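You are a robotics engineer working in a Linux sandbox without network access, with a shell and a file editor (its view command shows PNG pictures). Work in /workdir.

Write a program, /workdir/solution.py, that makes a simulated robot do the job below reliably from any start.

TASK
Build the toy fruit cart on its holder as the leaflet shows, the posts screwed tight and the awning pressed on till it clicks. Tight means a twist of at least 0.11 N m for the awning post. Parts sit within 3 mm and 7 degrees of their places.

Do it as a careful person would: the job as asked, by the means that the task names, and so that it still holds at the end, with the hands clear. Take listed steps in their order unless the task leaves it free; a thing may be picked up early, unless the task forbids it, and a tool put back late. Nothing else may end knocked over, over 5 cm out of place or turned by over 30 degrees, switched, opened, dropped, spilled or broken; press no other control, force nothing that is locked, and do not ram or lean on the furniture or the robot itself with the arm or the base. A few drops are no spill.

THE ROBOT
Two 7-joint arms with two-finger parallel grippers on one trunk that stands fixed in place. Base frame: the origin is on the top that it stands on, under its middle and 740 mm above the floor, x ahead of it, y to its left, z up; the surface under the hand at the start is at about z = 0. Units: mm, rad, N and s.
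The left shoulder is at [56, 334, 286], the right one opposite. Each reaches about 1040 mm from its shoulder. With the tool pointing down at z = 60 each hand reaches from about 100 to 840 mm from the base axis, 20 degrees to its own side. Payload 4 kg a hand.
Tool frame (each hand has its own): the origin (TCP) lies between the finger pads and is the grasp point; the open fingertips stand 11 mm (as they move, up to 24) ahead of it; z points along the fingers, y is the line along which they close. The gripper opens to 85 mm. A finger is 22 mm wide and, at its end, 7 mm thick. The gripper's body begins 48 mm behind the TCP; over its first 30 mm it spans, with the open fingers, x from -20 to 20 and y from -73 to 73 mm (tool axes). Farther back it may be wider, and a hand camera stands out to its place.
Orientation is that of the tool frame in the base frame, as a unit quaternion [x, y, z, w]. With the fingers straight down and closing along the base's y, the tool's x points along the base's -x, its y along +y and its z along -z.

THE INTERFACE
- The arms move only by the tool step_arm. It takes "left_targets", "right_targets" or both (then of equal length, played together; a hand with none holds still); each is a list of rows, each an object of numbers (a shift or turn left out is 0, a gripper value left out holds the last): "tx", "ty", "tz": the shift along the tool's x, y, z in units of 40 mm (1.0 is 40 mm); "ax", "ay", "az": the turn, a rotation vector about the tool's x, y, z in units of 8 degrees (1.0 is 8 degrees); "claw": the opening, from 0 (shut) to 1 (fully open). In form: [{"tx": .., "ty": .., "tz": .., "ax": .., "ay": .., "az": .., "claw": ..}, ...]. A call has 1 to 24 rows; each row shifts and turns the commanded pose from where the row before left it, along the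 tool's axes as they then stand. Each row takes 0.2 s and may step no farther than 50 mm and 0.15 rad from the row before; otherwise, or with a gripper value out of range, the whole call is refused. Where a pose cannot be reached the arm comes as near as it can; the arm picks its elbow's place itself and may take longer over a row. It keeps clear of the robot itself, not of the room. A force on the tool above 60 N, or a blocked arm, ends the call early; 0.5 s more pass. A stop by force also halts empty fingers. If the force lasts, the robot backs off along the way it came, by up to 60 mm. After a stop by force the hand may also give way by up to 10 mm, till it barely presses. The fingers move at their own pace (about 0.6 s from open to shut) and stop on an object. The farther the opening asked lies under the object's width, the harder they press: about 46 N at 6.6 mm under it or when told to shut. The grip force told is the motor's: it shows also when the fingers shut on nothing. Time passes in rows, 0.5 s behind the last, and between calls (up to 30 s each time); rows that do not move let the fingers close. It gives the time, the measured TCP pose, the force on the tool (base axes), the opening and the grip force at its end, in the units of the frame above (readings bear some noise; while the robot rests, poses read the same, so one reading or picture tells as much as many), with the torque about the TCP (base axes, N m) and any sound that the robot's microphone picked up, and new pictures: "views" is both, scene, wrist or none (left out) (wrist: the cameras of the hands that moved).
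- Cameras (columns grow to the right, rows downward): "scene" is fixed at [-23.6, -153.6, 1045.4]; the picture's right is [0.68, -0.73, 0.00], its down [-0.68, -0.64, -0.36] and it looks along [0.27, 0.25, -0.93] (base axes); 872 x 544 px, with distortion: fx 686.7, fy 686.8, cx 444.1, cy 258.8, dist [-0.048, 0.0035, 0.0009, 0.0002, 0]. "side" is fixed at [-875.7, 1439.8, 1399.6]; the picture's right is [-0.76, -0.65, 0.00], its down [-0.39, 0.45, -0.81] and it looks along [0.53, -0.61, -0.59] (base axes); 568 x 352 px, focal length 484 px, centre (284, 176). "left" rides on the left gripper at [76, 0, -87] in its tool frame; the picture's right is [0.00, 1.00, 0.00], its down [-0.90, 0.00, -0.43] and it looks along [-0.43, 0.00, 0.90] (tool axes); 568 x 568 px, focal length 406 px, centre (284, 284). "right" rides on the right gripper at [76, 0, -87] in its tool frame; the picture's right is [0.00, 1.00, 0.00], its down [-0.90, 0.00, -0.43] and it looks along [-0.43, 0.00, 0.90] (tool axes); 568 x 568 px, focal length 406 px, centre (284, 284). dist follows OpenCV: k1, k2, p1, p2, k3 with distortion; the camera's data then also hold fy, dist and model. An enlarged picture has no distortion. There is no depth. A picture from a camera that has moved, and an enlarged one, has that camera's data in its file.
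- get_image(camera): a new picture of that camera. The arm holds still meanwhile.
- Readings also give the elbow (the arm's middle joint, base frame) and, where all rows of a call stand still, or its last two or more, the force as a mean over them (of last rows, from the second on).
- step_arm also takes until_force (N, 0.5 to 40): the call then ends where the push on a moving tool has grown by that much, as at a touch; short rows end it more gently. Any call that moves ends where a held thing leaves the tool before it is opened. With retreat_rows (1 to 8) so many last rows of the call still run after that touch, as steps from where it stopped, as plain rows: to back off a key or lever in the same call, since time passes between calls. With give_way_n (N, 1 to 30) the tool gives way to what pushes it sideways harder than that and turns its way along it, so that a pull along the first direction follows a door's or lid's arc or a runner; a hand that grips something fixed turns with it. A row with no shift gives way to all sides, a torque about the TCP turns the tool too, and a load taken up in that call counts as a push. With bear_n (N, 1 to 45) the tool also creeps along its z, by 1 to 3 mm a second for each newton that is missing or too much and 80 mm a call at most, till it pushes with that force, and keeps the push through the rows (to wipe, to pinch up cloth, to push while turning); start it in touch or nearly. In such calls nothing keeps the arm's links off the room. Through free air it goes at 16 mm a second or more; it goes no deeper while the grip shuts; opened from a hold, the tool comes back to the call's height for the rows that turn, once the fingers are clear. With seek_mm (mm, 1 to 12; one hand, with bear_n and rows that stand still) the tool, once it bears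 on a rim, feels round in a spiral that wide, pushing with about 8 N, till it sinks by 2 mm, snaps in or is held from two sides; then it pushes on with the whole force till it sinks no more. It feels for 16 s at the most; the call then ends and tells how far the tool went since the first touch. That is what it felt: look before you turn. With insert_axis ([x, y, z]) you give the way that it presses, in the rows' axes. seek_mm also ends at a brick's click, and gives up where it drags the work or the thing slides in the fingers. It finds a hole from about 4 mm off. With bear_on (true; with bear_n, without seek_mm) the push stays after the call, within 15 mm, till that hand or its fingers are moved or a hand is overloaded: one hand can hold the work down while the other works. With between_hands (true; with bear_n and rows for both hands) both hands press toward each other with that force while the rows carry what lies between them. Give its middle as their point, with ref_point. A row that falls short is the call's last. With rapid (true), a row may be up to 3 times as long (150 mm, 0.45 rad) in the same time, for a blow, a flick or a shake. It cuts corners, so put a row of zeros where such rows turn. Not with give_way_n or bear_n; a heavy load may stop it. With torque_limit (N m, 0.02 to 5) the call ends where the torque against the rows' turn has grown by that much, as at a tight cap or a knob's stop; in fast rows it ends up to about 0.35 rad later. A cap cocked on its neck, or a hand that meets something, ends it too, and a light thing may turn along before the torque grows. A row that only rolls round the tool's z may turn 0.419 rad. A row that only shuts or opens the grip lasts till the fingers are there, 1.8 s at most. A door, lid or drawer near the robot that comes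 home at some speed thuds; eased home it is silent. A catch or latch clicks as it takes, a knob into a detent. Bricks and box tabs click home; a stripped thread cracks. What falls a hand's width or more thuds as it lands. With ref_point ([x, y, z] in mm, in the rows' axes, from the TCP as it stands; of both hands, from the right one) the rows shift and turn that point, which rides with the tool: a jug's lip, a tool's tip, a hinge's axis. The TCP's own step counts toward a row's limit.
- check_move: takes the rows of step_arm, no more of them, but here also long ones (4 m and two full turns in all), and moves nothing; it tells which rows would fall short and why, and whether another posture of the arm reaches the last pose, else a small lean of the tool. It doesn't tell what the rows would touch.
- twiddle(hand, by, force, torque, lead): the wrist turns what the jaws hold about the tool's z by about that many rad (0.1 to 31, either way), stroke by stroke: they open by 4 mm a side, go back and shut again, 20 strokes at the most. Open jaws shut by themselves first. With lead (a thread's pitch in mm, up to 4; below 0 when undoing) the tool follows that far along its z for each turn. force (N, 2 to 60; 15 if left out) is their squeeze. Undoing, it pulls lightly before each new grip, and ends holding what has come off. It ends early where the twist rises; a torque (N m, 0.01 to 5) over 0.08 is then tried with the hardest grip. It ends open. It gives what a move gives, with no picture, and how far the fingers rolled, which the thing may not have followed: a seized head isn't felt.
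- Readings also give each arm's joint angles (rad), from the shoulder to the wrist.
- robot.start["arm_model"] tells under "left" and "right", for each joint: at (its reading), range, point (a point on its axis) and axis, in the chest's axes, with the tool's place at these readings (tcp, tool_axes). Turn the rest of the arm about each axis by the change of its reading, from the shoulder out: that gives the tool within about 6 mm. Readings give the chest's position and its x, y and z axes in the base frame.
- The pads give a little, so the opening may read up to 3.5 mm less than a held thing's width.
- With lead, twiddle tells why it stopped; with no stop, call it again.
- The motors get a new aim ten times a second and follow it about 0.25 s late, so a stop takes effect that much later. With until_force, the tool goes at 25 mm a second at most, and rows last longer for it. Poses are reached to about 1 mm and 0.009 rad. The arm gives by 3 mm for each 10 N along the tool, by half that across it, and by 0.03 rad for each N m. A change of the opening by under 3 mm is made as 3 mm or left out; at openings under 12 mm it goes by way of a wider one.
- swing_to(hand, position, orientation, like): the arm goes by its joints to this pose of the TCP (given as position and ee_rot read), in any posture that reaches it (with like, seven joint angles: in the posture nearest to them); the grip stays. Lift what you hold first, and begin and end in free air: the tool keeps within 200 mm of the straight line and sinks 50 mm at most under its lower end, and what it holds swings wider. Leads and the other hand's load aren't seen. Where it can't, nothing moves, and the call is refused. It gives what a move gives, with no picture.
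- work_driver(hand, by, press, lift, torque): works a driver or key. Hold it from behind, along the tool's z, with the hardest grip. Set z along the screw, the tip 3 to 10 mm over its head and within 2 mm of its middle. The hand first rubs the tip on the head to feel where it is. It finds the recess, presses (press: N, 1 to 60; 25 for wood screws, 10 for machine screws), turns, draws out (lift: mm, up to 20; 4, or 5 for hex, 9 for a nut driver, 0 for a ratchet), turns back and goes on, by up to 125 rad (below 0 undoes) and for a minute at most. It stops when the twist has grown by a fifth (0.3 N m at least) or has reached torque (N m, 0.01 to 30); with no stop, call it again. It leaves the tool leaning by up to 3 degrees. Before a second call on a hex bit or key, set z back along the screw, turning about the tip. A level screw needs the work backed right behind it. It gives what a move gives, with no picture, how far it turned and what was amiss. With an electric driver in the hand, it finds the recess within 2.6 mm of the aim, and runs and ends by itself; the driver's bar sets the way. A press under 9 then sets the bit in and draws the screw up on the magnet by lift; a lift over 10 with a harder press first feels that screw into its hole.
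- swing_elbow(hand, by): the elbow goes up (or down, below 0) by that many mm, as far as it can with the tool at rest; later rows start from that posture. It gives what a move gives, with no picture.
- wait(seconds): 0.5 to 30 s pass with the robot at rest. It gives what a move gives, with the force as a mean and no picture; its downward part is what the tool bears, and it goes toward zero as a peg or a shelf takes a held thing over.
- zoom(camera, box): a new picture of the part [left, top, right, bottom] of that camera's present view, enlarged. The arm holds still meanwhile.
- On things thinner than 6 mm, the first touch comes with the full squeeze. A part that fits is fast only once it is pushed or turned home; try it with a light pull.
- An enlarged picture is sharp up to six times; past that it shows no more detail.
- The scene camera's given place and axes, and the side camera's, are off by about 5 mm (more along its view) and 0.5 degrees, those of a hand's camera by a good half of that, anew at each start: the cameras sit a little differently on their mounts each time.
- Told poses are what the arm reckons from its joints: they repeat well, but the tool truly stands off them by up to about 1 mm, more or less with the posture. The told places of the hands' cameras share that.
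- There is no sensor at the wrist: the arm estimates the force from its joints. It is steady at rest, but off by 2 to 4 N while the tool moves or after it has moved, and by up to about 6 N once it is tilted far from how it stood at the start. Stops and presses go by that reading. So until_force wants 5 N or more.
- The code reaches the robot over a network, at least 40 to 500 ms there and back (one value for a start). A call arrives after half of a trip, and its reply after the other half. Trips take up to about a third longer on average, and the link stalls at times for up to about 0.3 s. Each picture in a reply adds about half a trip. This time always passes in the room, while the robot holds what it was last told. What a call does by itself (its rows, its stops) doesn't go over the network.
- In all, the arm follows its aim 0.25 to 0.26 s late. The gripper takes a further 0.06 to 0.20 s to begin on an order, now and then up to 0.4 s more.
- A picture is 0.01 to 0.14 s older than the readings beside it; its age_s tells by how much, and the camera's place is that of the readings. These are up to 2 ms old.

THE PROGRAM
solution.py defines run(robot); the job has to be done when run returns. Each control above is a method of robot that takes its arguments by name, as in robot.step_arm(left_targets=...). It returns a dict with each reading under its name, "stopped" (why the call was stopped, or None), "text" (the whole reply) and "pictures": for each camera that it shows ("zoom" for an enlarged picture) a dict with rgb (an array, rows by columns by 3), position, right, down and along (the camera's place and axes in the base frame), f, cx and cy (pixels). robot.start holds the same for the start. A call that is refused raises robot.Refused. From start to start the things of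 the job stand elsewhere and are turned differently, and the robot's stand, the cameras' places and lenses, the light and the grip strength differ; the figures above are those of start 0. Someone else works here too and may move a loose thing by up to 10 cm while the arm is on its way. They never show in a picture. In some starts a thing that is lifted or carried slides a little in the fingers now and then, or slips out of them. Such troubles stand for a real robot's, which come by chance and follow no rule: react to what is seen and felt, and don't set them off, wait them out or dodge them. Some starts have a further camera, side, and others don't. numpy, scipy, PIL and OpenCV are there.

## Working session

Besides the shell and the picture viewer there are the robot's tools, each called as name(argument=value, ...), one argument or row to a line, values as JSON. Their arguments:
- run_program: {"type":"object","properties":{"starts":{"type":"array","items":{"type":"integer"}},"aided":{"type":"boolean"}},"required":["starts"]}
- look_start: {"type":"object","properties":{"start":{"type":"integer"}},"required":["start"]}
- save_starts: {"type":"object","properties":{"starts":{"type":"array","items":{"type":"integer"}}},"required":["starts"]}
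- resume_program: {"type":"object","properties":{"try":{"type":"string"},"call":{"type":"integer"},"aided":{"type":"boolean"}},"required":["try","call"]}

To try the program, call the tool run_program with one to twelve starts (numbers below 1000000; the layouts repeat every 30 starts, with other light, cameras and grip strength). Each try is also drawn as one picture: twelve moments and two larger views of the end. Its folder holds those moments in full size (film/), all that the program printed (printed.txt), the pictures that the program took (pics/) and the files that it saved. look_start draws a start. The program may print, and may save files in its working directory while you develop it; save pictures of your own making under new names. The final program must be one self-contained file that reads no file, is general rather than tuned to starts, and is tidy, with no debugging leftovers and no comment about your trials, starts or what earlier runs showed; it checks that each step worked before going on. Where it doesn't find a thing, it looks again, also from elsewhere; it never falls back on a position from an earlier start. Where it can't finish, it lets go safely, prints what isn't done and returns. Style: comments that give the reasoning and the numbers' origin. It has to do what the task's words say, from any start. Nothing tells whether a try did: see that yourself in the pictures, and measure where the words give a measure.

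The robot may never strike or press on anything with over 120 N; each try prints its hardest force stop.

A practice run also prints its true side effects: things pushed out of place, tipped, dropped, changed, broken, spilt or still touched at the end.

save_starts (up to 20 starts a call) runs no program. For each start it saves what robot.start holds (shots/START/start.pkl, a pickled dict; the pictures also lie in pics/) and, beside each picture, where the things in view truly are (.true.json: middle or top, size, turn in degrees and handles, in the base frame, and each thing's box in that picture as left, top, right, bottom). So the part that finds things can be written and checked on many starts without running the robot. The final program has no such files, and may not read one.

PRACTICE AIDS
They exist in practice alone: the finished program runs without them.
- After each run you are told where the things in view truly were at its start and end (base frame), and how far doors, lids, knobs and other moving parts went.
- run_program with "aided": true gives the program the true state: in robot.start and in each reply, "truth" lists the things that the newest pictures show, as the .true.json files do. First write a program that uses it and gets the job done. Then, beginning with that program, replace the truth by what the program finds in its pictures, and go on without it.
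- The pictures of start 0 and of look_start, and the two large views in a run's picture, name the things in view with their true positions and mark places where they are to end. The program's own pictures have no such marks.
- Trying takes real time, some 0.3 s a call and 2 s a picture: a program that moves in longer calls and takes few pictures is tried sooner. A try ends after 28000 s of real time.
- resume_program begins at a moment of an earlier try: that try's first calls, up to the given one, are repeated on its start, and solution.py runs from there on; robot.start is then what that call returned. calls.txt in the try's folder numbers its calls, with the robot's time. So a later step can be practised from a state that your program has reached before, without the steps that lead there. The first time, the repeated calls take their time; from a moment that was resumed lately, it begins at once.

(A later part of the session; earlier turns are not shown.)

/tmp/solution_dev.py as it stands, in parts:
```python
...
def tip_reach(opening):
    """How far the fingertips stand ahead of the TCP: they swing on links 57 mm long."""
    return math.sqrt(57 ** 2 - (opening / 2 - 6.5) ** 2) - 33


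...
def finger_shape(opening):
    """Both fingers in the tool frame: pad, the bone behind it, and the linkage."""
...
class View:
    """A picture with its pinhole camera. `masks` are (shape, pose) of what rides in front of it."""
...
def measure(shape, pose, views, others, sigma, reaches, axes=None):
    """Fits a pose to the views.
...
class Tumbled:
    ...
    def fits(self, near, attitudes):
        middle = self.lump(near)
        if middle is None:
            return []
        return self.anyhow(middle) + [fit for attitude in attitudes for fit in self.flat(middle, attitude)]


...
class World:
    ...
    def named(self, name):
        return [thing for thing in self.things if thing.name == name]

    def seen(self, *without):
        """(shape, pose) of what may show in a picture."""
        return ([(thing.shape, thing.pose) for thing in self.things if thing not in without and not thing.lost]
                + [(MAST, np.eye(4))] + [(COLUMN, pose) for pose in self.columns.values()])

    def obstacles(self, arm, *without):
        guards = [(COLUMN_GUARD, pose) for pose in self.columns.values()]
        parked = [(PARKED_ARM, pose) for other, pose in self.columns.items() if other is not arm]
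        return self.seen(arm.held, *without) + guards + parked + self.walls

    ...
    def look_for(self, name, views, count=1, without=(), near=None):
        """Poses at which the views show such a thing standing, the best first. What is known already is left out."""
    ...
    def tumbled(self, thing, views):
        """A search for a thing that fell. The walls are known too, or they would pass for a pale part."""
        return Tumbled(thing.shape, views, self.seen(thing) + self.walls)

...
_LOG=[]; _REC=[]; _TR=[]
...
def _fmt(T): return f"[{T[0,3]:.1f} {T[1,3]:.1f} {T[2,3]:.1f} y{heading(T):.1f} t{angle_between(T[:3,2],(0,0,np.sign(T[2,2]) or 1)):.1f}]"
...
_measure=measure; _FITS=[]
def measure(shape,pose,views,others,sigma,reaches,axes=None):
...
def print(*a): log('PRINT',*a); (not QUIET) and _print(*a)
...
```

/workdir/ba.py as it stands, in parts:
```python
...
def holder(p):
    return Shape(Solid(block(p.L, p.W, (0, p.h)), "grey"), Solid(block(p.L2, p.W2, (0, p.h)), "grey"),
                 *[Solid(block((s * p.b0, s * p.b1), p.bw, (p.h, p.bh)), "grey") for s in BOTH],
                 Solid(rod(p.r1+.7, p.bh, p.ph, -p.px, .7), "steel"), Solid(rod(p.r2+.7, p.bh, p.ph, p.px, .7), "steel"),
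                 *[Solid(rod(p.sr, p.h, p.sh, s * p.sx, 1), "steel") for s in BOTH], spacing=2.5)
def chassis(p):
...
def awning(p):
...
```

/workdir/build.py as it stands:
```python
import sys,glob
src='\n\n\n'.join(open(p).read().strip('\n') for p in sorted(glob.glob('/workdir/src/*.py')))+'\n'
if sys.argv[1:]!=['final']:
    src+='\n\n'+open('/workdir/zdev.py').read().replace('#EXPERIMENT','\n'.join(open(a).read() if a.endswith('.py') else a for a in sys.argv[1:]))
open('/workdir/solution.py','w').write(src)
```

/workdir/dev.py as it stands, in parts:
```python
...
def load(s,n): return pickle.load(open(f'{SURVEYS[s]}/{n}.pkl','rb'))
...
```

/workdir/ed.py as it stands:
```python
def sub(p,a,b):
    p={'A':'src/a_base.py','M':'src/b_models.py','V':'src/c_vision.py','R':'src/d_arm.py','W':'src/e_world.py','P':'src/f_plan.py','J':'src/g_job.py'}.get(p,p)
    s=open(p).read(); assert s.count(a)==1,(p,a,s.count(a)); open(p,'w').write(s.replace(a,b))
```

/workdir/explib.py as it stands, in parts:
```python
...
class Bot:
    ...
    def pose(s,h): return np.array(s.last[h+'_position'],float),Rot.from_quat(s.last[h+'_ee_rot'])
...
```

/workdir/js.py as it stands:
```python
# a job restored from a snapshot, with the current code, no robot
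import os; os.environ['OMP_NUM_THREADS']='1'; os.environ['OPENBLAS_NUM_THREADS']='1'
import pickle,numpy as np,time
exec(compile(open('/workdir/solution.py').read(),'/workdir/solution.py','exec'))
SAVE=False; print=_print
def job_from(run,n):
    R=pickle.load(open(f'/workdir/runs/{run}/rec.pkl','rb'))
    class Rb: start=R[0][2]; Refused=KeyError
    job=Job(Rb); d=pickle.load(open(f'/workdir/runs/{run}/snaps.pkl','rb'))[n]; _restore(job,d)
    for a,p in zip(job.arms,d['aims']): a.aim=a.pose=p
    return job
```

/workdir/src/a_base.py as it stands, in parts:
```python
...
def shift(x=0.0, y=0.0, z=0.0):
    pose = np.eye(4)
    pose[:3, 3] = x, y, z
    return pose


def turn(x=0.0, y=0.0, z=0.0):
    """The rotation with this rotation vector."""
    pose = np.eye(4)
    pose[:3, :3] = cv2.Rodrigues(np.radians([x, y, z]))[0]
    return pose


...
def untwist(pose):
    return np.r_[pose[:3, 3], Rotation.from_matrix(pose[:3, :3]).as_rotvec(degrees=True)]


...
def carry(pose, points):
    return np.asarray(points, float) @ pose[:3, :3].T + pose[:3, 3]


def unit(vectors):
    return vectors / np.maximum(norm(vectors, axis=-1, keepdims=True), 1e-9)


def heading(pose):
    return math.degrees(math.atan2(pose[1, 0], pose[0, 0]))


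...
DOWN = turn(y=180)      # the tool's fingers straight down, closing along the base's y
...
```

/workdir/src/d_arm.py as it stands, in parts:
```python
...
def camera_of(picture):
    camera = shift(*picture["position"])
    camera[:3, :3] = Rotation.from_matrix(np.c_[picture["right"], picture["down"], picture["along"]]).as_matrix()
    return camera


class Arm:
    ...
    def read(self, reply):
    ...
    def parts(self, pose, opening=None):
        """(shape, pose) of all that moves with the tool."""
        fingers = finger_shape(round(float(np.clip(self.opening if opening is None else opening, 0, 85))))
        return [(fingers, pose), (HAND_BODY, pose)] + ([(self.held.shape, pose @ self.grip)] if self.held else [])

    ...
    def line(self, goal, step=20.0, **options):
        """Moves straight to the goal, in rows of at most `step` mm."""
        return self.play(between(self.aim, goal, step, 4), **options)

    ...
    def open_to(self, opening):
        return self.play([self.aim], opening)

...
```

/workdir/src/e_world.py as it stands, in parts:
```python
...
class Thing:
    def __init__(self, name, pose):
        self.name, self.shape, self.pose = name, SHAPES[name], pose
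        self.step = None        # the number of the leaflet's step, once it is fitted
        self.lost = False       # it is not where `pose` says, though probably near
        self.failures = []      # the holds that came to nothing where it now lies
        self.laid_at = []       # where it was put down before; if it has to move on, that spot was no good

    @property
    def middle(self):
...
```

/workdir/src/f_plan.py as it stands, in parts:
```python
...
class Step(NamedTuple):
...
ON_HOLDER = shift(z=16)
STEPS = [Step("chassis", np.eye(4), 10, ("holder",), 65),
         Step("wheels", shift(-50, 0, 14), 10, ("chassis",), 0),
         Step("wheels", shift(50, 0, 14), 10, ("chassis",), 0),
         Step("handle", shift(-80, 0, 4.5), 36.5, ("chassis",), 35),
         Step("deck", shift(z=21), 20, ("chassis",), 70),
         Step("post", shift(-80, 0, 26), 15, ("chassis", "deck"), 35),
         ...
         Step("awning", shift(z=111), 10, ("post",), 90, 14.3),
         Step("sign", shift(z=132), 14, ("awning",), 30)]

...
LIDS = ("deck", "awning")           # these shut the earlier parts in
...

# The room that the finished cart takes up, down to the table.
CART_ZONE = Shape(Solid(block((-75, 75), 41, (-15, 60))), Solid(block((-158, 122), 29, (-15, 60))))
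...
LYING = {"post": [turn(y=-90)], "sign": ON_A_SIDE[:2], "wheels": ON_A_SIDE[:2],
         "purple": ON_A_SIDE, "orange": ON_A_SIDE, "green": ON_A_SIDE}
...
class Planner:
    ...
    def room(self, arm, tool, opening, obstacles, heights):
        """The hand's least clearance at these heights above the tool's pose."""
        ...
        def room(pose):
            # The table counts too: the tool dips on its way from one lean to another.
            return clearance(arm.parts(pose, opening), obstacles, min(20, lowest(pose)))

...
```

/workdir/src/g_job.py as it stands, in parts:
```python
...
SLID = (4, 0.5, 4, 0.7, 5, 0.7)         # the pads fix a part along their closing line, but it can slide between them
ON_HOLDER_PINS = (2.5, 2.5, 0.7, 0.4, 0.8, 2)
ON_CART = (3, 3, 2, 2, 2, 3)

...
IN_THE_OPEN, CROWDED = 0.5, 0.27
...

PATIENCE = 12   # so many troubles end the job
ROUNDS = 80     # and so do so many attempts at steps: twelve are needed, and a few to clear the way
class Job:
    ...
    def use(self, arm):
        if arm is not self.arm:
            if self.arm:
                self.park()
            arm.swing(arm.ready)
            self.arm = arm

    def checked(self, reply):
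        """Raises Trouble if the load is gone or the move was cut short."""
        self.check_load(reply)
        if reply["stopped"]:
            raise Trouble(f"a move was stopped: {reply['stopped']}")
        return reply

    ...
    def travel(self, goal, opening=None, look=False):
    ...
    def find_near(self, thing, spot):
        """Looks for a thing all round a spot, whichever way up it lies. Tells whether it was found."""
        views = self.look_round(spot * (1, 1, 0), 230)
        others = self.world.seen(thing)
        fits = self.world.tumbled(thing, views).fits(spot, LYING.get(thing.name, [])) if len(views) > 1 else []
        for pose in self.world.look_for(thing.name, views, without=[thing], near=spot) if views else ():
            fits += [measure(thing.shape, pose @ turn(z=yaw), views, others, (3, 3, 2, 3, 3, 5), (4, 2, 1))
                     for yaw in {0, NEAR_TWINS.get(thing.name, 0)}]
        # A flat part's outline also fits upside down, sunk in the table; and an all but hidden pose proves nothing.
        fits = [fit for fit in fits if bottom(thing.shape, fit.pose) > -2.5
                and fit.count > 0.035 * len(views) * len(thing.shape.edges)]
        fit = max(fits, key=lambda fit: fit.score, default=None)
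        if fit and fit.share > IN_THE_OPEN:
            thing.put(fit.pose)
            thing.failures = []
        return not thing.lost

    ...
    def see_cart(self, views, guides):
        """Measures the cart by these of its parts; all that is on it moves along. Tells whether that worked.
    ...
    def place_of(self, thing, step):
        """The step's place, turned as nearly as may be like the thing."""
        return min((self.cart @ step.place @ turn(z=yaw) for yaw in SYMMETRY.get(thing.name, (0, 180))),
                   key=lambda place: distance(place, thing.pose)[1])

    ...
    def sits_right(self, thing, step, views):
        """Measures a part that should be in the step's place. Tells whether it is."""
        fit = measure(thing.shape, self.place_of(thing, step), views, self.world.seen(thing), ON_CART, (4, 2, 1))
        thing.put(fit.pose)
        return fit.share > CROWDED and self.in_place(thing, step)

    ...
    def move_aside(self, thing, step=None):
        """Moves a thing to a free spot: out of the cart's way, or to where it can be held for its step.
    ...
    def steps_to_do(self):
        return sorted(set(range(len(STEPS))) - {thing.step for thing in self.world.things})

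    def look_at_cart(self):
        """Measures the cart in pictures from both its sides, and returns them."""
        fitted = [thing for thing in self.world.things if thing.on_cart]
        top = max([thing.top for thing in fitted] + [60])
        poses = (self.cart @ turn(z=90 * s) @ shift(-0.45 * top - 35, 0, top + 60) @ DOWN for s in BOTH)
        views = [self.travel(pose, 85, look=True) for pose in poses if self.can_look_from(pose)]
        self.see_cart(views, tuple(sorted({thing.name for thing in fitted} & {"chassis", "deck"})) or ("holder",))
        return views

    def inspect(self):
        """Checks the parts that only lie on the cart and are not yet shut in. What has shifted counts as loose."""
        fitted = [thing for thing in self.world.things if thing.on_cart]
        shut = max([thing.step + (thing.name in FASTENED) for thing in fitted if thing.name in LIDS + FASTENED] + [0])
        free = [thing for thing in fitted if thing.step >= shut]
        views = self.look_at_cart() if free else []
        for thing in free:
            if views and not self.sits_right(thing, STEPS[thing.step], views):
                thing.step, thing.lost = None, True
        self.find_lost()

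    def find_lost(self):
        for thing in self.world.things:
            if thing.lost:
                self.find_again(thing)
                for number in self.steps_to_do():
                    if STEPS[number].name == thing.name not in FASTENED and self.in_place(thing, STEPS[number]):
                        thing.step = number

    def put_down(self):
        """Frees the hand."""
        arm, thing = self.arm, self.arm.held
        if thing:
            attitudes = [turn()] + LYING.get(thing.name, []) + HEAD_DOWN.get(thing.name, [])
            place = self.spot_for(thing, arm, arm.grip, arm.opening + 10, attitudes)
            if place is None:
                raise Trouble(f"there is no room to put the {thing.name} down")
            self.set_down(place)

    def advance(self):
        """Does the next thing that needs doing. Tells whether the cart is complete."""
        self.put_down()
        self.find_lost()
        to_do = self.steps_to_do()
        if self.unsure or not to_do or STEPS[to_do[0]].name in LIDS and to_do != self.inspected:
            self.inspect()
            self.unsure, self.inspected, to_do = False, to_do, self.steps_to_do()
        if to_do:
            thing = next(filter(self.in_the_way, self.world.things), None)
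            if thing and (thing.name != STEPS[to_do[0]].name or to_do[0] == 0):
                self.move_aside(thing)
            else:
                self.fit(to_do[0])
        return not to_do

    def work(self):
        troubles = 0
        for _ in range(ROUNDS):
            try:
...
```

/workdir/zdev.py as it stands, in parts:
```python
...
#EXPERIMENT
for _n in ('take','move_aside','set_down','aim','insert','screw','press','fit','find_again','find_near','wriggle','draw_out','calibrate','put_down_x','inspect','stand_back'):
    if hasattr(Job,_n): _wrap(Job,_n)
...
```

```bash
cd /workdir && sed -n '/^class Fit/,$p' src/c_vision.py
```

```text
class Fit(NamedTuple):
    pose: np.ndarray
    count: int          # of the outline's points, that the pictures bear out
    share: float        # the same, as a share of those that should show
    score: float        # how many edges of any kind match, and how closely: tells rival poses apart


def measure(shape, pose, views, others, sigma, reaches, axes=None):
    """Fits a pose to the views.

    `sigma` tells how far the pose may be off, as shifts and turns in `axes` (else the base's axes,
    at the thing's middle). `reaches` are the search widths of the rounds. Where the first is wide, an
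    edge is easily taken for its neighbour; so the three loosest ways to move are first tried out in full."""
    axes = shift(*carry(pose, shape.middle)) if axes is None else axes
    relative, x = inv(axes) @ pose, np.zeros(6)

    def place(x):
        return axes @ twist(x) @ relative

    for number, reach in enumerate(reaches):
        sets = [Edges(shape, place(x), view, others, reach) for view in views]
        if sum(edges.outline.sum() for edges in sets) < 15:
            return Fit(pose, 0, 0.0, 0.0)
        if number == 0 and reach > 4:
            loosest = np.argsort(np.multiply(sigma, np.repeat([1, math.radians(shape.radius / 2)], 3)))[3:]
            trials = np.zeros((21 ** 3, 6))
            trials[:, loosest] = list(product(np.linspace(-1.3, 1.3, 21), repeat=3))
            likely = np.exp(-0.05 * np.square(trials).sum(1))
            x = sigma * trials[np.argmax(likely * sum(edges.votes(place, sigma * trials) for edges in sets))]
        else:
            x = least_squares(lambda x: np.concatenate([edges.misses(place(x)) for edges in sets]),
                              edge_weights(sets), max(0.3, reach / 3), sigma, x)
    shown = np.concatenate([edges.borne_out(place(x)) for edges in sets])
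    return Fit(place(x), shown.sum(), shown.mean(), sum(edges.closeness(place(x)).sum() for edges in sets))


def calibrate(shape, pose, views, others):
    """Finds how a hand's camera truly sits, from views of one thing on the table from several sides and heights.

    The mount's error turns with the hand while the thing stays, which tells the two apart.
    Corrects the views' cameras. Returns the correction, in the camera's axes, and the thing's pose."""
    told, x = [view.camera for view in views], np.zeros(12)

    def arrange(x):
        for view, camera in zip(views, told):
            view.camera = camera @ twist(x[:6])
        return pose @ twist(x[6:])

    def misses(x):
        place = arrange(x)
        return np.concatenate([edges.misses(place) for edges in sets])

    # At first each view finds the thing by itself, as they do not agree yet.
    places = [measure(shape, pose, [view], others, (14, 14, 10, 0.3, 0.3, 1), (22, 3, 1.5, 1)).pose for view in views]
    sigma = (3, 3, 5, 0.3, 0.3, 0.3) + (20, 20, 0.1, 0.03, 0.03, 10)       # of the mount, and of a thing on the table
    for reach in (3, 2, 1):
        sets = [Edges(shape, place, view, others, reach) for view, place in zip(views, places)]
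        for tolerance in (reach, reach / 3):
            x = least_squares(misses, edge_weights(sets), tolerance, sigma, x)
        places = [arrange(x)] * len(views)
    return twist(x[:6]), arrange(x)


def lettering(view, pose):
    """How much fine white print shows on the holder's plate at -x, where it should say "< HANDLE"."""
    plate = np.stack(np.meshgrid(np.arange(-95, -42, 0.5), np.arange(-19, 19, 0.5), [4.0]), -1)[:, :, 0]
    pale = view.sample(view.rgb, view.project(carry(pose, plate))).min(-1)
    return cv2.morphologyEx(pale, cv2.MORPH_TOPHAT, np.ones((9, 9))).mean()


# ---------------------------------------------------------------- searching the table

def resting(shape, attitude=turn()):
    """The pose in which a shape rests on the table, turned like this, its middle over the origin."""
    return shift(*-carry(attitude, shape.middle)[:2], -bottom(shape, attitude)) @ attitude


def probes(shape, pose):
    """Points just under the painted skin with their paints, and points on the table round its foot."""
    step = max(2.0, shape.radius / 25)
    line = np.arange(-shape.radius - 7 * step, shape.radius + 7 * step, step)
    grid = np.stack(np.meshgrid(line, line, [0.0]), -1).reshape(-1, 3)
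    middle, pick = carry(pose, shape.middle), np.random.default_rng(0).permutation
    inner, paints, foot = [], [], []
    for way, count in (((0.6, 0, 1), 20), ((-0.6, 0, 1), 20), ((0, 0.6, 1), 20), ((0, -0.6, 1), 20), ((0, 0, 1), 50)):
        eye = middle + 1e4 * np.array(way)
        rays = unit(grid + middle - eye)
        far, paint = cast_all([(shape, pose)], eye, rays)
        hit = pick(np.flatnonzero(~np.isin(paint, ("", "steel", "crate"))))
        points = eye + rays[hit] * (far[hit, None] + 1.5)
        inner.append(points[:count])
        paints.append(paint[hit[:count]])
        foot.append(points[points[:, 2] < 50])
    beside = cKDTree(grid[np.isfinite(far), :2]).query(grid[:, :2])[0] > 2.5 * step
    close = cKDTree(np.vstack(foot)[:, :2]).query(grid[:, :2])[0] < 5 * step
    return np.vstack(inner), np.concatenate(paints), pick(grid[beside & close])[:60]


class Search:
    """Rates places for a shape in one resting pose: its paints should show on it and not around it."""

    def __init__(self, shape, rest, views, frees):
        self.rest, self.views, self.frees = rest, views, frees
        self.inner, self.paints, self.outer = probes(shape, rest)
        corners, diagonals = carry(rest, shape.corners), np.array(list(product(BOTH, BOTH, [0])))
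        self.extremes = 0.75 * corners[(corners @ diagonals.T).argmax(0)]
        names, counts = np.unique(self.paints, return_counts=True)
        self.main = names[counts.argmax()]
        self.maps = [{name: cv2.GaussianBlur(view.grid_shares @ colours_of(name) * free, (0, 0), 0.7) for name in names}
                     for view, free in zip(views, frees)]

    @staticmethod
    def spread(points, places):
        """The points as they would lie for each row of x, y, yaw."""
        cos, sin = np.cos(np.radians(places[:, 2:])), np.sin(np.radians(places[:, 2:]))
        x, y, z = points.T
        return np.stack([places[:, :1] + cos * x - sin * y, places[:, 1:2] + sin * x + cos * y, z + 0 * cos], -1)

    def rate(self, places):
        """A rating up to 1 for each view and each place."""
        world, ratings = self.spread(np.vstack([self.inner, self.outer]), places), []
        for view, maps, free in zip(self.views, self.maps, self.frees):
            inner, outer = np.split(view.project(world) / 3, [len(self.inner)], axis=1)
            right = sum(view.sample(image, inner[:, self.paints == name]).sum(1) for name, image in maps.items())
            wrong = view.sample(free, inner).sum(1) - right
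            ratings.append((right - 0.7 * wrong) / len(self.inner) - 0.7 * view.sample(maps[self.main], outer).mean(1))
        return np.array(ratings)

    def total(self, places):
        """A view in which something unknown stands before the thing must not outvote the others."""
        return np.maximum(self.rate(places), 0).sum(0)

    def best(self, allowed, count, yaws, cell):
        """The best few poses with their ratings, among those whose every point allowed(points) lets through."""
        level = self.inner[:, 2].mean()
        seeds = np.vstack([view.on_level(view.grid[maps[self.main] > 0.5], level)
                           for view, maps in zip(self.views, self.maps)])
        cells = np.unique((seeds[allowed(seeds), :2] / cell).round(), axis=0)
        cells = np.unique(np.vstack([cells + step for step in ((0, 0), (1, 0), (-1, 0), (0, 1), (0, -1))]), axis=0)
        places = np.vstack([np.c_[cells * cell, np.full(len(cells), yaw)] for yaw in yaws])
        places = places[allowed(self.spread(self.extremes, places)).all(1)]
        if not len(places):
            return []
        total = np.concatenate([self.total(rows) for rows in np.array_split(places, 1 + len(places) // 2000)])
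        moves, found = np.array(list(product(range(-2, 3), repeat=3))), []
        while len(found) < count and total.max() > 0.1:
            place = places[total.argmax()]
            total[norm(places[:, :2] - place[:2], axis=1) < 2.5 * cell] = 0
            for fine in (0.4, 0.15):
                rows = place + moves * fine * (cell, cell, 15)
                place = rows[self.total(rows).argmax()]
            found.append((shift(*place[:2]) @ turn(z=place[2]) @ self.rest, self.rate(place[None])[:, 0]))
        return found


# ---------------------------------------------------------------- searching for what has fallen

def sphere(count):
    """So many evenly spread directions."""
    k = np.arange(count)
    z, around = 1 - (2 * k + 1) / count, k * math.pi * (3 - math.sqrt(5))
    return np.c_[np.sqrt(1 - z * z) * np.cos(around), np.sqrt(1 - z * z) * np.sin(around), z]


WAYS = sphere(150)


@lru_cache(maxsize=None)
def silhouettes(shape):
    """The shape from each of WAYS: 40 points on it, their paints, and 40 points just beside it; about its middle."""
    step, random = shape.radius / 26, np.random.default_rng(0)
    grid = step * np.array(list(product(range(-32, 33), range(-32, 33), [0])))
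    points, paints = [], []
    for way in WAYS:
        eye = 1e4 * way
        rays = unit(Rotation.align_vectors([way], [(0, 0, 1)])[0].apply(grid) - eye)
        far, _, paint = shape.cast(eye + shape.middle, rays)
        hit = np.flatnonzero(np.isfinite(far))
        gap, nearest = cKDTree(grid[hit]).query(grid)
        on = random.choice(hit[paint[hit] != "steel"], 40)
        beside = random.choice(np.flatnonzero((gap > 1.2 * step + 0.5) & (gap < 2.5 * step + 2)), 40)
        both = np.r_[on, beside]
        points.append(eye + rays[both] * far[hit[nearest[both]], None])
        paints.append(paint[on])
    return np.array(points, np.float32), np.array(paints)


class Tumbled:
    """Looks for a thing that lies any way up, on anything, in pictures from several sides."""

    def __init__(self, shape, views, others):
        self.shape, self.views, self.others = shape, views, others
        self.points, paints = silhouettes(shape)
        names, index = np.unique(paints, return_inverse=True)
        self.layers = np.c_[index.reshape(paints.shape), np.full(paints.shape, len(names))]
        colours = np.max([colours_of(name, True) for name in names], 0)
        self.maps, self.depths, self.evidence = [], [], []
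        for view in views:
            # A known thing may hide this one, or may be what shows its colours: such pixels have no say.
            eye, rays, size = view.camera[:3, 3], view.rays(view.grid.reshape(-1, 2)), view.grid.shape[:2]
            far, paint = cast_all(others + view.masks, eye, rays, 1.0)
            kinds, index = np.unique(paint, return_inverse=True)
            alike = np.array([colours @ colours_of(kind, True) > 0 for kind in kinds])[index].reshape(size)
            own = cv2.dilate(alike.astype(np.uint8), np.ones((3, 3))) == 0
            shares = cv2.morphologyEx(view.grid_shares, cv2.MORPH_CLOSE, np.ones((3, 3)))     # paints over lettering
            shown = np.minimum(shares @ colours, 1) * own
            on = [(np.minimum(shares @ colours_of(name, True), 1) + np.minimum(shares @ colours, 1))
                  * np.where(own, 1, 0.6) - 1 for name in names]
            layers = [cv2.GaussianBlur(np.float32(image), (0, 0), 0.7) for image in on + [-shown]]
            self.maps.append(np.stack(layers, -1))
            self.depths.append(far.reshape(size))
            self.evidence.append(shown)

    def lookup(self, number, points):
        """The grid's row and column at which a view shows the points, and whether it can."""
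        view = self.views[number]
        pixels = view.project(points)
        column, row = np.moveaxis(np.clip(pixels / 3, 0, np.array(view.grid.shape[1::-1]) - 1).astype(int), -1, 0)
        bare = norm(points - view.camera[:3, 3], axis=-1) < self.depths[number][row, column] + 4
        return row, column, view.inside(pixels) & bare

    def lump(self, near):
        """The middle of the thickest lump of space within 160 mm of `near` that shows the thing's colours, or None."""
        line = np.arange(-160, 161, 4)
        cells = np.stack(np.meshgrid(near[0] + line, near[1] + line, np.arange(2, 190, 4)), -1).reshape(-1, 3)
        votes = 0
        for number, shown in enumerate(self.evidence):
            row, column, open_view = self.lookup(number, cells)
            votes += (2 * shown[row, column] - 1) * open_view
        lump = cells[votes > 1.3]
        if len(lump) < 10:
            return None
        tree, some = cKDTree(lump), lump[::1 + len(lump) // 500]
        middle = some[tree.query_ball_point(some, 20, return_length=True).argmax()]
        for _ in range(3):
            middle = lump[tree.query_ball_point(middle, 1.2 * self.shape.radius)].mean(0)
        return middle

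    def rate(self, turns, places):
        """For each turn and place of the middle: its paints should show on it, and not beside it."""
        total = 0
        for number, view in enumerate(self.views):
            way = (np.einsum("nij,ni->nj", turns, view.camera[:3, 3] - places) @ WAYS.T).argmax(1)
            row, column, open_view = self.lookup(number, self.points[way] @ turns.swapaxes(1, 2) + places[:, None])
            total += 2 * (self.maps[number][row, column, self.layers[way]] * open_view).mean(1)
        return total / len(self.views)

    def anyhow(self, middle):
        """Fits in any attitude. Many guesses climb side by side, by ever smaller random steps, and the worse ones
        drop out. The edges then decide between the last few and their mirror images."""
        shape, random = self.shape, np.random.default_rng(0)
        hull = shape.corners[ConvexHull(shape.corners).vertices] - shape.middle
        turns = Rotation.random(6000, random_state=0).as_matrix()
        places = np.tile(middle, (6000, 1))
        worth = self.rate(turns, places)
        for count, size in zip((200, 150, 100, 70, 50, 35, 25, 15, 10), (1, 0.8, 0.65, 0.5, 0.4, 0.3, 0.2, 0.15, 0.1)):
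            best = np.repeat(np.argsort(-worth)[:count], 50)
            steps = size * random.normal(size=(len(best), 6)) * (np.arange(len(best)) % 50 > 0)[:, None]
            turns = Rotation.from_rotvec(0.25 * steps[:, :3]).as_matrix() @ turns[best]
            places = places[best] + (2 + shape.radius / 10) * steps[:, 3:]
            places[:, 2] = np.maximum(places[:, 2], -(turns[:, 2] @ hull.T).min(1))
            worth = self.rate(turns, places)
            best = 50 * np.arange(count) + worth.reshape(count, 50).argmax(1)
            turns, places, worth = turns[best], places[best], worth[best]
        poses = []
        for k in np.argsort(-worth):
            pose = shift(*places[k])
            pose[:3, :3] = turns[k]
            if len(poses) < 3 and all(distance(pose, other)[1] > 15 for other in poses):
                poses.append(pose)
        poses += [poses[0] @ flip for flip in (turn(x=180), turn(y=180), turn(z=180), turn(z=90))]
        return [measure(shape, pose @ shift(*-shape.middle), self.views, self.others, (4, 4, 4, 6, 6, 6), (4, 3, 2, 1))
                for pose in poses]

    def flat(self, middle, attitude):
        """Fits that rest on the table in this attitude: these are found even if half of the thing lies in the shade."""
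        rest, spots = resting(self.shape, attitude), middle[:2] + list(product(range(-24, 25, 4), repeat=2))
        places = np.c_[spots, np.full(len(spots), carry(rest, self.shape.middle)[2])]
        options = []
        for yaw in range(0, 360, 12):
            worth = self.rate(np.tile((turn(z=yaw) @ rest)[:3, :3], (len(places), 1, 1)), places)
            options.append((worth.max(), shift(*spots[worth.argmax()]) @ turn(z=yaw) @ rest))
        return [measure(self.shape, pose, self.views, self.others, (8, 8, 1, 2, 2, 10), (12, 3, 2, 1))
                for _, pose in sorted(options, key=lambda option: -option[0])[:3]]

    def fits(self, near, attitudes):
        middle = self.lump(near)
        if middle is None:
            return []
        return self.anyhow(middle) + [fit for attitude in attitudes for fit in self.flat(middle, attitude)]
```

```bash
cd /workdir && cat > q22.py <<'EOF'
exec(open('js.py').read())
import json
S=pickle.load(open('runs/058_start346/snaps.pkl','rb')); n=max(S); job=job_from('058_start346',n); print(S[n]['step'],job.arm.name)
arm=job.arms[1]; job.arm=arm
def view(name,w=85):
    p=json.load(open(f'runs/057_start346/pics/{name}_right.json')); p['rgb']=cv2.imread(f'runs/057_start346/pics/{name}_right.png')[...,::-1].copy()
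    cam=camera_of(p); mount=shift(76,0,-87); mount[:3,:3]=Rotation.from_matrix(np.c_[[0,1,0],[-.903,0,-.43],[-.43,0,.903]]).as_matrix()
    return View(p,cam@arm.correction,[(finger_shape(w),cam@inv(mount))])
sign=job.world.named('sign')[0]; sign.step=11; sign.pose=job.cart@STEPS[11].place
vs=[view('338'),view('340')]
for g in (('chassis','deck'),('awning',)):
    job.see_cart(vs,g); print(job.sits_right(sign,STEPS[11],vs)); print('\n'.join(_LOG[-2:]))
vs=[view(k) for k in ('342','343','344')]
sign.lost=True
for f in job.world.tumbled(sign,vs).fits(sign.middle,LYING['sign']): print(_fmt(f.pose),f.share,f.count,f.score,0.035*3*len(sign.shape.edges))
f=measure(sign.shape,sign.pose,vs,job.world.seen(sign),ON_CART,(4,2,1)); print(_LOG[-1],f.count)
EOF
timeout 200 python3 q22.py | cut -c1-170 | head -30
cat > q23.py <<'EOF'
exec(open('js.py').read())
import sys,recs
for run in sys.argv[1:]:
    R=recs.rec(run); S=pickle.load(open(f'runs/{run}/snaps.pkl','rb')); out=[]
    for n in sorted(S):
        if S[n]['step']<4: continue
        job=job_from(run,n); holder=job.world.named('holder')[0]; level=shift(*holder.pose[:2,3])@turn(z=heading(holder.pose))@ON_HOLDER
        nxt=min([m for m in S if m>n]+[len(R)]); txt=[]
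        for i in range(n+1,nxt):
            for c,p in (R[i][2].get('pictures') or {}).items():
                if c not in('left','right') or c+'_position' not in R[i][2] and 0: continue
                arm=job.arms[c=='right']; j=i
                while c+'_position' not in R[j][2]: j-=1
                arm.read(R[j][2]); v=View(p,camera_of(p)@arm.correction,arm.parts(arm.pose)[:1]); row=[]
                for t in job.world.things:
                    if t.on_cart and t.name in('handle','wheels','chassis'):
                        f=_measure(t.shape,t.pose,[v],job.world.seen(t),(3,3,0.5,0.5,0.5,3),(4,2,1))
                        if f.share>0.5 and f.count>25:
                            m=carry(inv(level)@f.pose,t.shape.middle); row.append(f"{t.name[0]}{'' if t.name!='wheels' else t.step}:{m[1]:+.1f}"+(f"/{heading(inv(level)@f.pose):+.1f}" if t.name!='wheels' else ''))
                if row: txt.append(f"#{i} "+' '.join(row))
        print(run[-3:],'step',S[n]['step'],' | '.join(txt))
EOF
timeout 400 python3 q23.py 058_start342 058_start346 | cut -c1-260
```

```text
11 right
False
   see_cart guide [344.9 -70.8 15.4 y-89.5 t0.6] d[ 0.62 -0.16 -0.62 -0.05 -0.57  0.62] share 0.79 score 188.01 fit0
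   sits_right sign [345.7 -71.2 149.3 y-90.0 t0.7] d[ 2.02 -0.44  1.94 -0.03 -0.13 -0.49] share 0.58 score 60.17 fit1
True
   see_cart guide [345.2 -70.7 16.7 y-89.3 t0.1] d[ 1.03  0.13  0.74 -0.07 -0.03  0.9 ] share 0.95 score 698.90 fit2
   sits_right sign [345.7 -71.1 149.3 y-90.1 t0.7] d[ 0.31 -0.61  0.58  0.03 -0.68 -0.8 ] share 0.60 score 60.20 fit3
   <module> sign [344.4 -70.9 149.5 y-89.5 t0.6] d[-0.8   0.22  0.2   0.03  1.29  0.56] share 0.64 score 94.23 fit4 178
342 step 4 #137 w1:+1.7
342 step 4 #147 c:+0.5/+0.2
342 step 5 #161 h:-0.2/+0.4 | #163 c:+0.5/+0.3 w1:+1.6 h:-0.2/+0.1 | #166 c:+0.1/-0.2 w1:+1.7 h:+0.4/-0.2
342 step 6 #188 w2:+1.7 | #191 w2:+1.9
342 step 7 #216 c:-0.1/+0.8 w1:-0.8 h:-3.0/+1.9 | #218 w1:-0.2 h:-3.2/+2.0 | #221 w1:-0.4 h:-3.4/+2.1
342 step 8 
342 step 8 #233 w2:+0.9 h:-2.1/+2.1 | #235 w2:+1.4 h:-2.0/+2.6 | #238 w2:+1.5 h:-2.3/+1.5
342 step 9 #247 c:+0.3/+0.7 | #249 c:+0.6/+0.5 w2:+1.4 | #253 c:+1.1/-0.3 w2:+1.1 | #256 c:+0.5/+0.0 w2:+1.3 w1:+1.4 h:-0.9/+1.4 | #257 w2:+1.1 w1:+1.4 h:-1.3/+2.1
342 step 10 
342 step 11 #283 h:-2.3/+2.3 | #289 c:+0.3/+0.9 w1:+1.0 h:-3.0/+1.5 | #291 c:+1.0/+0.8 | #294 c:+0.4/+0.9 | #297 w2:+2.5 w1:+0.8 | #298 w2:+2.2 w1:+0.9 h:-3.0/+2.4 | #300 c:+1.2/+0.6 w2:+2.0 w1:+0.8 h:-1.4/+1.6
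346 step 4 #110 w2:+1.4 | #117 c:+0.7/-0.3 w1:+2.0 w2:+1.2 h:+1.4/+0.1 | #118 c:+0.6/-0.3 w1:+2.2 w2:+1.0 h:+1.3/-0.3 | #119 c:+0.2/-0.2 w1:+1.6 w2:+0.6 h:+1.0/-0.1 | #121 c:+0.6/-0.4 w1:+2.3 w2:+1.4 h:+1.2/-0.5
346 step 4 #125 w2:+1.1 | #131 c:+0.0/-0.2 h:+0.9/-0.4
346 step 5 #147 h:+1.2/-0.3 | #149 c:+0.4/-0.2 w1:+1.5 h:+0.7/-0.2 | #152 c:+0.4/-0.2 w1:+1.7 h:+0.9/-0.6
346 step 6 #173 c:+1.9/-0.4 | #174 w1:+3.2 w2:+1.9 h:+1.7/-1.7 | #175 c:+2.0/-0.2 w1:+3.5 w2:+2.4
346 step 6 #177 w2:+0.3 | #183 h:+1.7/-0.7 | #185 w2:+1.5 h:+2.4/-0.4 | #188 w2:+1.9 h:+2.0/-0.4
346 step 7 
346 step 7 #208 c:+0.3/+0.3 h:+0.9/-2.0 | #210 w1:-0.5 h:+0.8/-1.8 | #213 w1:-0.9 h:+0.4/-1.8
346 step 8 #220 c:-0.6/-0.2 w2:-0.3 | #227 c:-0.7/+0.0 w1:-1.2 w2:+0.2 h:+1.0/-3.0 | #228 w1:-0.6 w2:+0.3 | #229 w1:-0.8 w2:+0.5 | #230 w1:-0.5 w2:+0.6 h:+0.0/-1.0
346 step 8 #233 w2:+0.9 | #238 h:+0.9/-1.0 | #240 w2:+0.3 h:+0.5/-1.4
346 step 9 #256 c:+0.2/+0.1 | #258 c:+0.6/-0.2 w2:+1.0 | #261 c:+0.4/-0.0 w2:+1.2 | #264 w1:-0.1 w2:+1.2 h:+0.7/-2.2 | #265 w1:+0.0 w2:+1.2 h:+0.5/-1.0
346 step 10 #276 w1:+0.2 w2:+1.6 | #277 w1:+1.1 w2:+2.1 | #278 w2:+0.9 | #279 w1:+0.0 w2:+1.2 h:+0.4/-1.2
346 step 10 
346 step 11 #302 h:-0.4/-0.9 | #307 c:+0.7/+0.1 h:+0.5/-2.2 | #309 c:+0.7/+0.1 | #312 c:+0.8/-0.0 | #315 c:+1.1/+0.2 w1:+0.2 w2:+1.6 h:+1.0/-1.6 | #316 w1:+0.2 w2:+1.4 h:+0.9/-1.2 | #318 c:+1.2/-0.2 w1:+0.1 w2:+1.0 h:+2.3/-2.4
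```

```bash
cd /workdir && python3 - <<'EOF'
from ed import sub
sub('P','''Step("sign", shift(z=132), 14,''','''Step("sign", shift(z=133), 14,''')
sub('P','''# The room that the finished cart takes up''','''# The parts that keep some play across the cart. For each: the spot at which it is pushed, its half width there,
# and how far that spot goes for each mm that the part's middle does (the handle swings about its eye).
PLAY = {"wheels": ((0, 0, 0), 41.3, 1.0), "handle": ((-64, 0, 5.6), 22, 64 / 33)}

# The room that the finished cart takes up''')
sub('W','''        self.laid_at = []       # where it was put down before; if it has to move on, that spot was no good
''','''        self.laid_at = []       # where it was put down before; if it has to move on, that spot was no good
        self.nudges = 0         # how often it was pushed back into line on the cart
''')
sub('J','''ON_HOLDER_PINS = (2.5, 2.5, 0.7, 0.4, 0.8, 2)
''','''FIXED = (1.5, 1.5, 0.7, 0.2, 0.2, 0.5)  # it has not moved, but the arm's own error changes with its posture
ON_HOLDER_PINS = (2.5, 2.5, 0.7, 0.4, 0.8, 2)
''')
sub('J','''        for pose in self.world.look_for(thing.name, views, without=[thing], near=spot) if views else ():
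''','''        fits.append(measure(thing.shape, thing.pose, views, others, ON_CART, (4, 2, 1)))    # it may not have gone far
        for pose in self.world.look_for(thing.name, views, without=[thing], near=spot) if views else ():
''')
sub('J','''        self.see_cart(views, tuple(sorted({thing.name for thing in fitted} & {"chassis", "deck"})) or ("holder",))
        return views
''','''        # The sign is judged by the awning: so high up, half a degree of error at the chassis makes over 1 mm.
        names = {thing.name for thing in fitted}
        self.see_cart(views, tuple(sorted(names & {"awning"} or names & {"chassis", "deck"} or {"holder"})))
        return views
''')
sub('J','''        """Checks the parts that only lie on the cart and are not yet shut in. What has shifted counts as loose."""
''','''        """Checks the parts that only lie on the cart and are not yet shut in, and returns the pictures.

        What has shifted counts as loose."""
''')
sub('J','''                thing.step, thing.lost = None, True
        self.find_lost()
''','''                thing.step, thing.lost = None, True
        self.find_lost()
        return views

    def true_up(self, views):
        """Pushes back a wheel set or the handle that is not far short of 3 mm off. Tells whether there was one.

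        Screwing shakes them about within their play, which adds to that of the chassis on the holder's pins.
        They are brought midway between the middle lines of holder and chassis."""
        holder = self.world.named("holder")[0]
        base = measure(holder.shape, holder.pose, views, self.world.seen(holder), FIXED, (3, 2, 1))
        if base.share < CROWDED or not self.see_cart(views, ("chassis", "deck")):
            return False
        for thing in self.world.things:
            if thing.name in PLAY and thing.nudges < 2:
                fit = measure(thing.shape, thing.pose, views, self.world.seen(thing), ON_CART, (4, 2, 1))
                offs = [carry(inv(frame) @ fit.pose, thing.shape.middle)[1] for frame in (base.pose, self.cart)]
                if fit.share > CROWDED and max(np.abs(offs)) > ADRIFT:
                    thing.pose, thing.nudges = fit.pose, thing.nudges + 1
                    self.nudge(thing, -np.mean(offs) * self.cart[:3, 1])
                    return True
        return False

    def nudge(self, thing, move):
        """Pushes a part across the cart with the shut fingers, the hand leaning back to clear the awning."""
        spot, half_width, lever = PLAY[thing.name]
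        way = unit(move)
        side = shift(*carry(thing.pose, spot) - half_width * way) @ turn(z=math.degrees(math.atan2(way[1], way[0])))
        for arm, lean, flip in product(sorted(self.arms, key=lambda arm: arm is not self.arm), (24, 32, 40), (0, 180)):
            touch = side @ turn(y=-lean) @ shift(-11) @ turn(z=flip) @ DOWN @ shift(z=-tip_reach(0))
            start, end = shift(*-25 * way) @ touch, shift(*lever * move) @ touch
            if all(self.planner.room(arm, pose, 0, self.world.obstacles(arm, thing), (0,)) > 5 for pose in (start, end)):
                self.use(arm)
                arm.open_to(0)
                self.travel(start)
                self.checked(arm.line(shift(*-6 * way) @ touch, 4, until_force=10))
                arm.line(end, 1.5, until_force=8)
                self.checked(arm.line(start, 6))
                return
''')
sub('J','''        to_do = self.steps_to_do()
        if self.unsure or not to_do or STEPS[to_do[0]].name in LIDS and to_do != self.inspected:
            self.inspect()
            self.unsure, self.inspected, to_do = False, to_do, self.steps_to_do()
        if to_do:
            thing = next(filter(self.in_the_way, self.world.things), None)
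            if thing and (thing.name != STEPS[to_do[0]].name or to_do[0] == 0):
                self.move_aside(thing)
            else:
                self.fit(to_do[0])
        return not to_do
''','''        to_do = self.steps_to_do()
        if self.unsure or not to_do or STEPS[to_do[0]].name in LIDS and to_do != self.inspected:
            views = self.inspect()
            self.unsure, self.inspected, to_do = False, to_do, self.steps_to_do()
            if not to_do:
                return not self.true_up(views)
        thing = next(filter(self.in_the_way, self.world.things), None)
        if thing and (thing.name != STEPS[to_do[0]].name or to_do[0] == 0):
            self.move_aside(thing)
        else:
            self.fit(to_do[0])
        return False
''')
sub('J','''PATIENCE = 12 ''','''ADRIFT = 2.1    # mm across the cart: with 1 mm along it and 0.5 mm of doubt, that is near the task's 3 mm
PATIENCE = 12 ''')
EOF
sed -i "s/'draw_out','calibrate'/'draw_out','nudge','calibrate'/" zdev.py
python3 build.py && cat > q24.py <<'EOF'
exec(open('js.py').read())
import sys,recs
for run in sys.argv[1:]:
    R=recs.rec(run); S=pickle.load(open(f'runs/{run}/snaps.pkl','rb')); n=max(S)
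    if S[n]['step']!=11: continue
    job=job_from(run,n); vs=[]
    for i in [i for i in range(len(R)) if R[i][2].get('pictures')][-2:]:
        (c,p),=R[i][2]['pictures'].items(); arm=job.arms[c=='right']; arm.read(R[i][2]); vs.append(View(p,camera_of(p)@arm.correction,arm.parts(arm.pose)[:1]))
    sign=job.world.named('sign')[0]; sign.step=11; sign.pose=job.cart@STEPS[11].place
    job.see_cart(vs,('awning',)); job.sits_right(sign,STEPS[11],vs); s=untwist(inv(job.place_of(sign,STEPS[11]))@sign.pose)
    holder=job.world.named('holder')[0]; base=_measure(holder.shape,holder.pose,vs,job.world.seen(holder),FIXED,(3,2,1)); job.see_cart(vs,('chassis','deck'))
    row=f"{run[-3:]} sign{norm(s[:3]):.1f} holder {base.share:.2f}/{base.count} [{base.pose[0,3]:.1f} {base.pose[1,3]:.1f} {heading(base.pose):.1f}] was [{holder.pose[0,3]:.1f} {heading(holder.pose):.1f}] c{(inv(base.pose)@job.cart)[1,3]:+.1f}/{heading(inv(base.pose)@job.cart):+.1f}"
    for t in sorted([t for t in job.world.things if t.name in PLAY],key=lambda t:t.step):
        f=_measure(t.shape,t.pose,vs,job.world.seen(t),ON_CART,(4,2,1))
        row+=f" {t.name[0]} "+'/'.join(f"{carry(inv(fr)@f.pose,t.shape.middle)[1]:+.1f}" for fr in (base.pose,job.cart))+f"({f.share:.2f})"
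    print(row)
EOF
timeout 500 python3 q24.py $(ls runs | grep -E "^(048|053|058)_") | cut -c1-200
```

```text
300 sign0.8 holder 0.66/159 [343.9 81.3 -89.7] was [344.7 -89.9] c+0.6/-0.1 w +2.4/+1.8(0.53) w +1.6/+1.1(0.53) h +1.4/+0.6(0.93)
301 sign0.6 holder 0.68/160 [295.5 -18.0 -89.8] was [294.9 -90.1] c+1.3/+0.3 w +0.9/-0.2(0.59) w +1.7/+0.1(0.56) h -0.9/-1.7(0.94)
302 sign0.6 holder 0.63/150 [343.7 29.8 -90.0] was [344.7 -89.9] c+0.1/+0.0 w +0.7/+0.6(0.58) w +0.1/-0.0(0.57) h +0.4/+0.3(0.97)
303 sign0.5 holder 0.67/164 [345.4 -69.8 -89.8] was [345.4 -90.4] c+0.5/-0.2 w +0.1/-0.6(0.56) w +1.5/+1.1(0.53) h +0.2/-0.8(0.76)
304 sign0.6 holder 0.69/166 [342.8 30.8 -89.6] was [344.9 -89.9] c+0.5/-0.4 w +1.5/+0.4(0.54) w +0.1/-0.1(0.54) h +1.4/-0.1(0.78)
305 sign0.5 holder 0.69/162 [295.0 -19.3 -89.8] was [295.0 -90.0] c+0.8/+0.0 w +1.5/+0.8(0.56) w +0.4/-0.3(0.56) h +0.3/-0.3(0.74)
307 sign0.6 holder 0.71/159 [344.2 30.9 -89.4] was [344.1 -90.2] c+0.1/-0.4 w +1.0/+0.7(0.54) w +0.3/+0.6(0.53) h +0.5/-0.3(0.84)
308 sign0.9 holder 0.58/139 [294.8 -21.1 -89.9] was [295.4 -90.2] c+0.4/-0.1 w +1.8/+1.3(0.59) w +1.5/+1.2(0.56) h -0.6/-1.3(0.84)
309 sign0.7 holder 0.67/155 [346.0 29.1 -89.8] was [344.6 -90.2] c+0.9/+0.6 w +0.4/+0.2(0.59) w +1.1/-0.2(0.58) h -0.4/+0.0(0.90)
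310 sign0.7 holder 0.74/164 [294.3 79.9 -89.6] was [294.1 -89.9] c+0.3/-0.5 w +0.6/-0.2(0.58) w +1.4/+1.6(0.57) h -0.1/-1.5(0.76)
311 sign0.7 holder 0.68/148 [344.5 31.0 -89.3] was [344.8 -89.7] c+0.7/-0.1 w +0.8/+0.0(0.53) w +1.8/+1.3(0.54) h +1.5/+0.5(0.95)
312 sign0.7 holder 0.64/153 [344.1 30.6 -89.6] was [345.2 -90.0] c+0.2/+0.1 w -0.0/-0.1(0.56) w +1.1/+0.9(0.53) h +2.0/+2.1(0.61)
313 sign0.8 holder 0.67/161 [243.5 29.2 -89.6] was [244.7 -90.1] c-0.1/+0.1 w +0.3/+0.6(0.57) w -0.3/-0.2(0.57) h -1.8/-1.5(0.93)
315 sign1.2 holder 0.67/146 [345.8 29.7 -90.4] was [345.5 -90.1] c+0.3/-0.2 w +0.9/+0.3(0.60) w +1.8/+1.6(0.57) h +0.1/-0.8(0.89)
316 sign0.5 holder 0.73/156 [345.0 -71.6 -90.0] was [345.1 -89.8] c+0.2/+0.0 w +1.3/+1.2(0.56) w -0.3/-0.5(0.54) h +0.4/+0.3(0.91)
317 sign0.6 holder 0.64/152 [343.8 31.5 -89.7] was [344.7 -89.9] c+0.7/-0.1 w +2.0/+1.3(0.56) w +1.8/+1.2(0.54) h +0.7/-0.1(0.96)
318 sign0.8 holder 0.66/156 [295.4 -19.5 -90.0] was [295.1 -90.3] c+0.4/+0.8 w +0.6/+0.9(0.54) w +1.4/+0.3(0.54) h -0.5/+0.5(0.93)
319 sign0.8 holder 0.70/157 [345.1 -69.6 -89.9] was [345.1 -90.1] c+0.2/-0.6 w +2.3/+1.6(0.55) w +1.1/+1.5(0.53) h +2.2/+0.8(0.93)
320 sign0.7 holder 0.56/137 [343.8 29.9 -89.9] was [344.6 -90.2] c-0.3/-0.3 w -0.2/-0.2(0.58) w +0.0/+0.6(0.56) h -1.2/-1.4(0.81)
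321 sign0.5 holder 0.76/159 [344.1 29.1 -90.1] was [344.6 -89.8] c+0.4/-0.3 w +2.1/+1.4(0.57) w +1.6/+1.4(0.54) h +2.0/+1.0(0.95)
322 sign0.5 holder 0.68/158 [293.4 -20.2 -89.6] was [294.8 -90.1] c+0.6/-0.2 w +0.9/+0.2(0.53) w +0.6/+0.2(0.53) h +1.4/+0.5(0.66)
323 sign0.6 holder 0.71/159 [343.4 29.2 -89.7] was [344.3 -90.1] c+0.1/-0.0 w +1.6/+1.7(0.51) w +0.2/+0.2(0.51) h +1.9/+1.9(0.79)
342 sign0.6 holder 0.63/151 [344.9 29.0 -89.7] was [344.8 -90.2] c+0.8/+0.2 w +1.2/+0.7(0.58) w +1.7/+0.8(0.58) h -1.3/-1.7(0.89)
346 sign1.0 holder 0.66/160 [344.4 -71.5 -90.0] was [344.1 -90.2] c+0.4/-0.0 w +0.1/-0.2(0.59) w +0.9/+0.6(0.57) h +1.6/+1.2(0.95)
```

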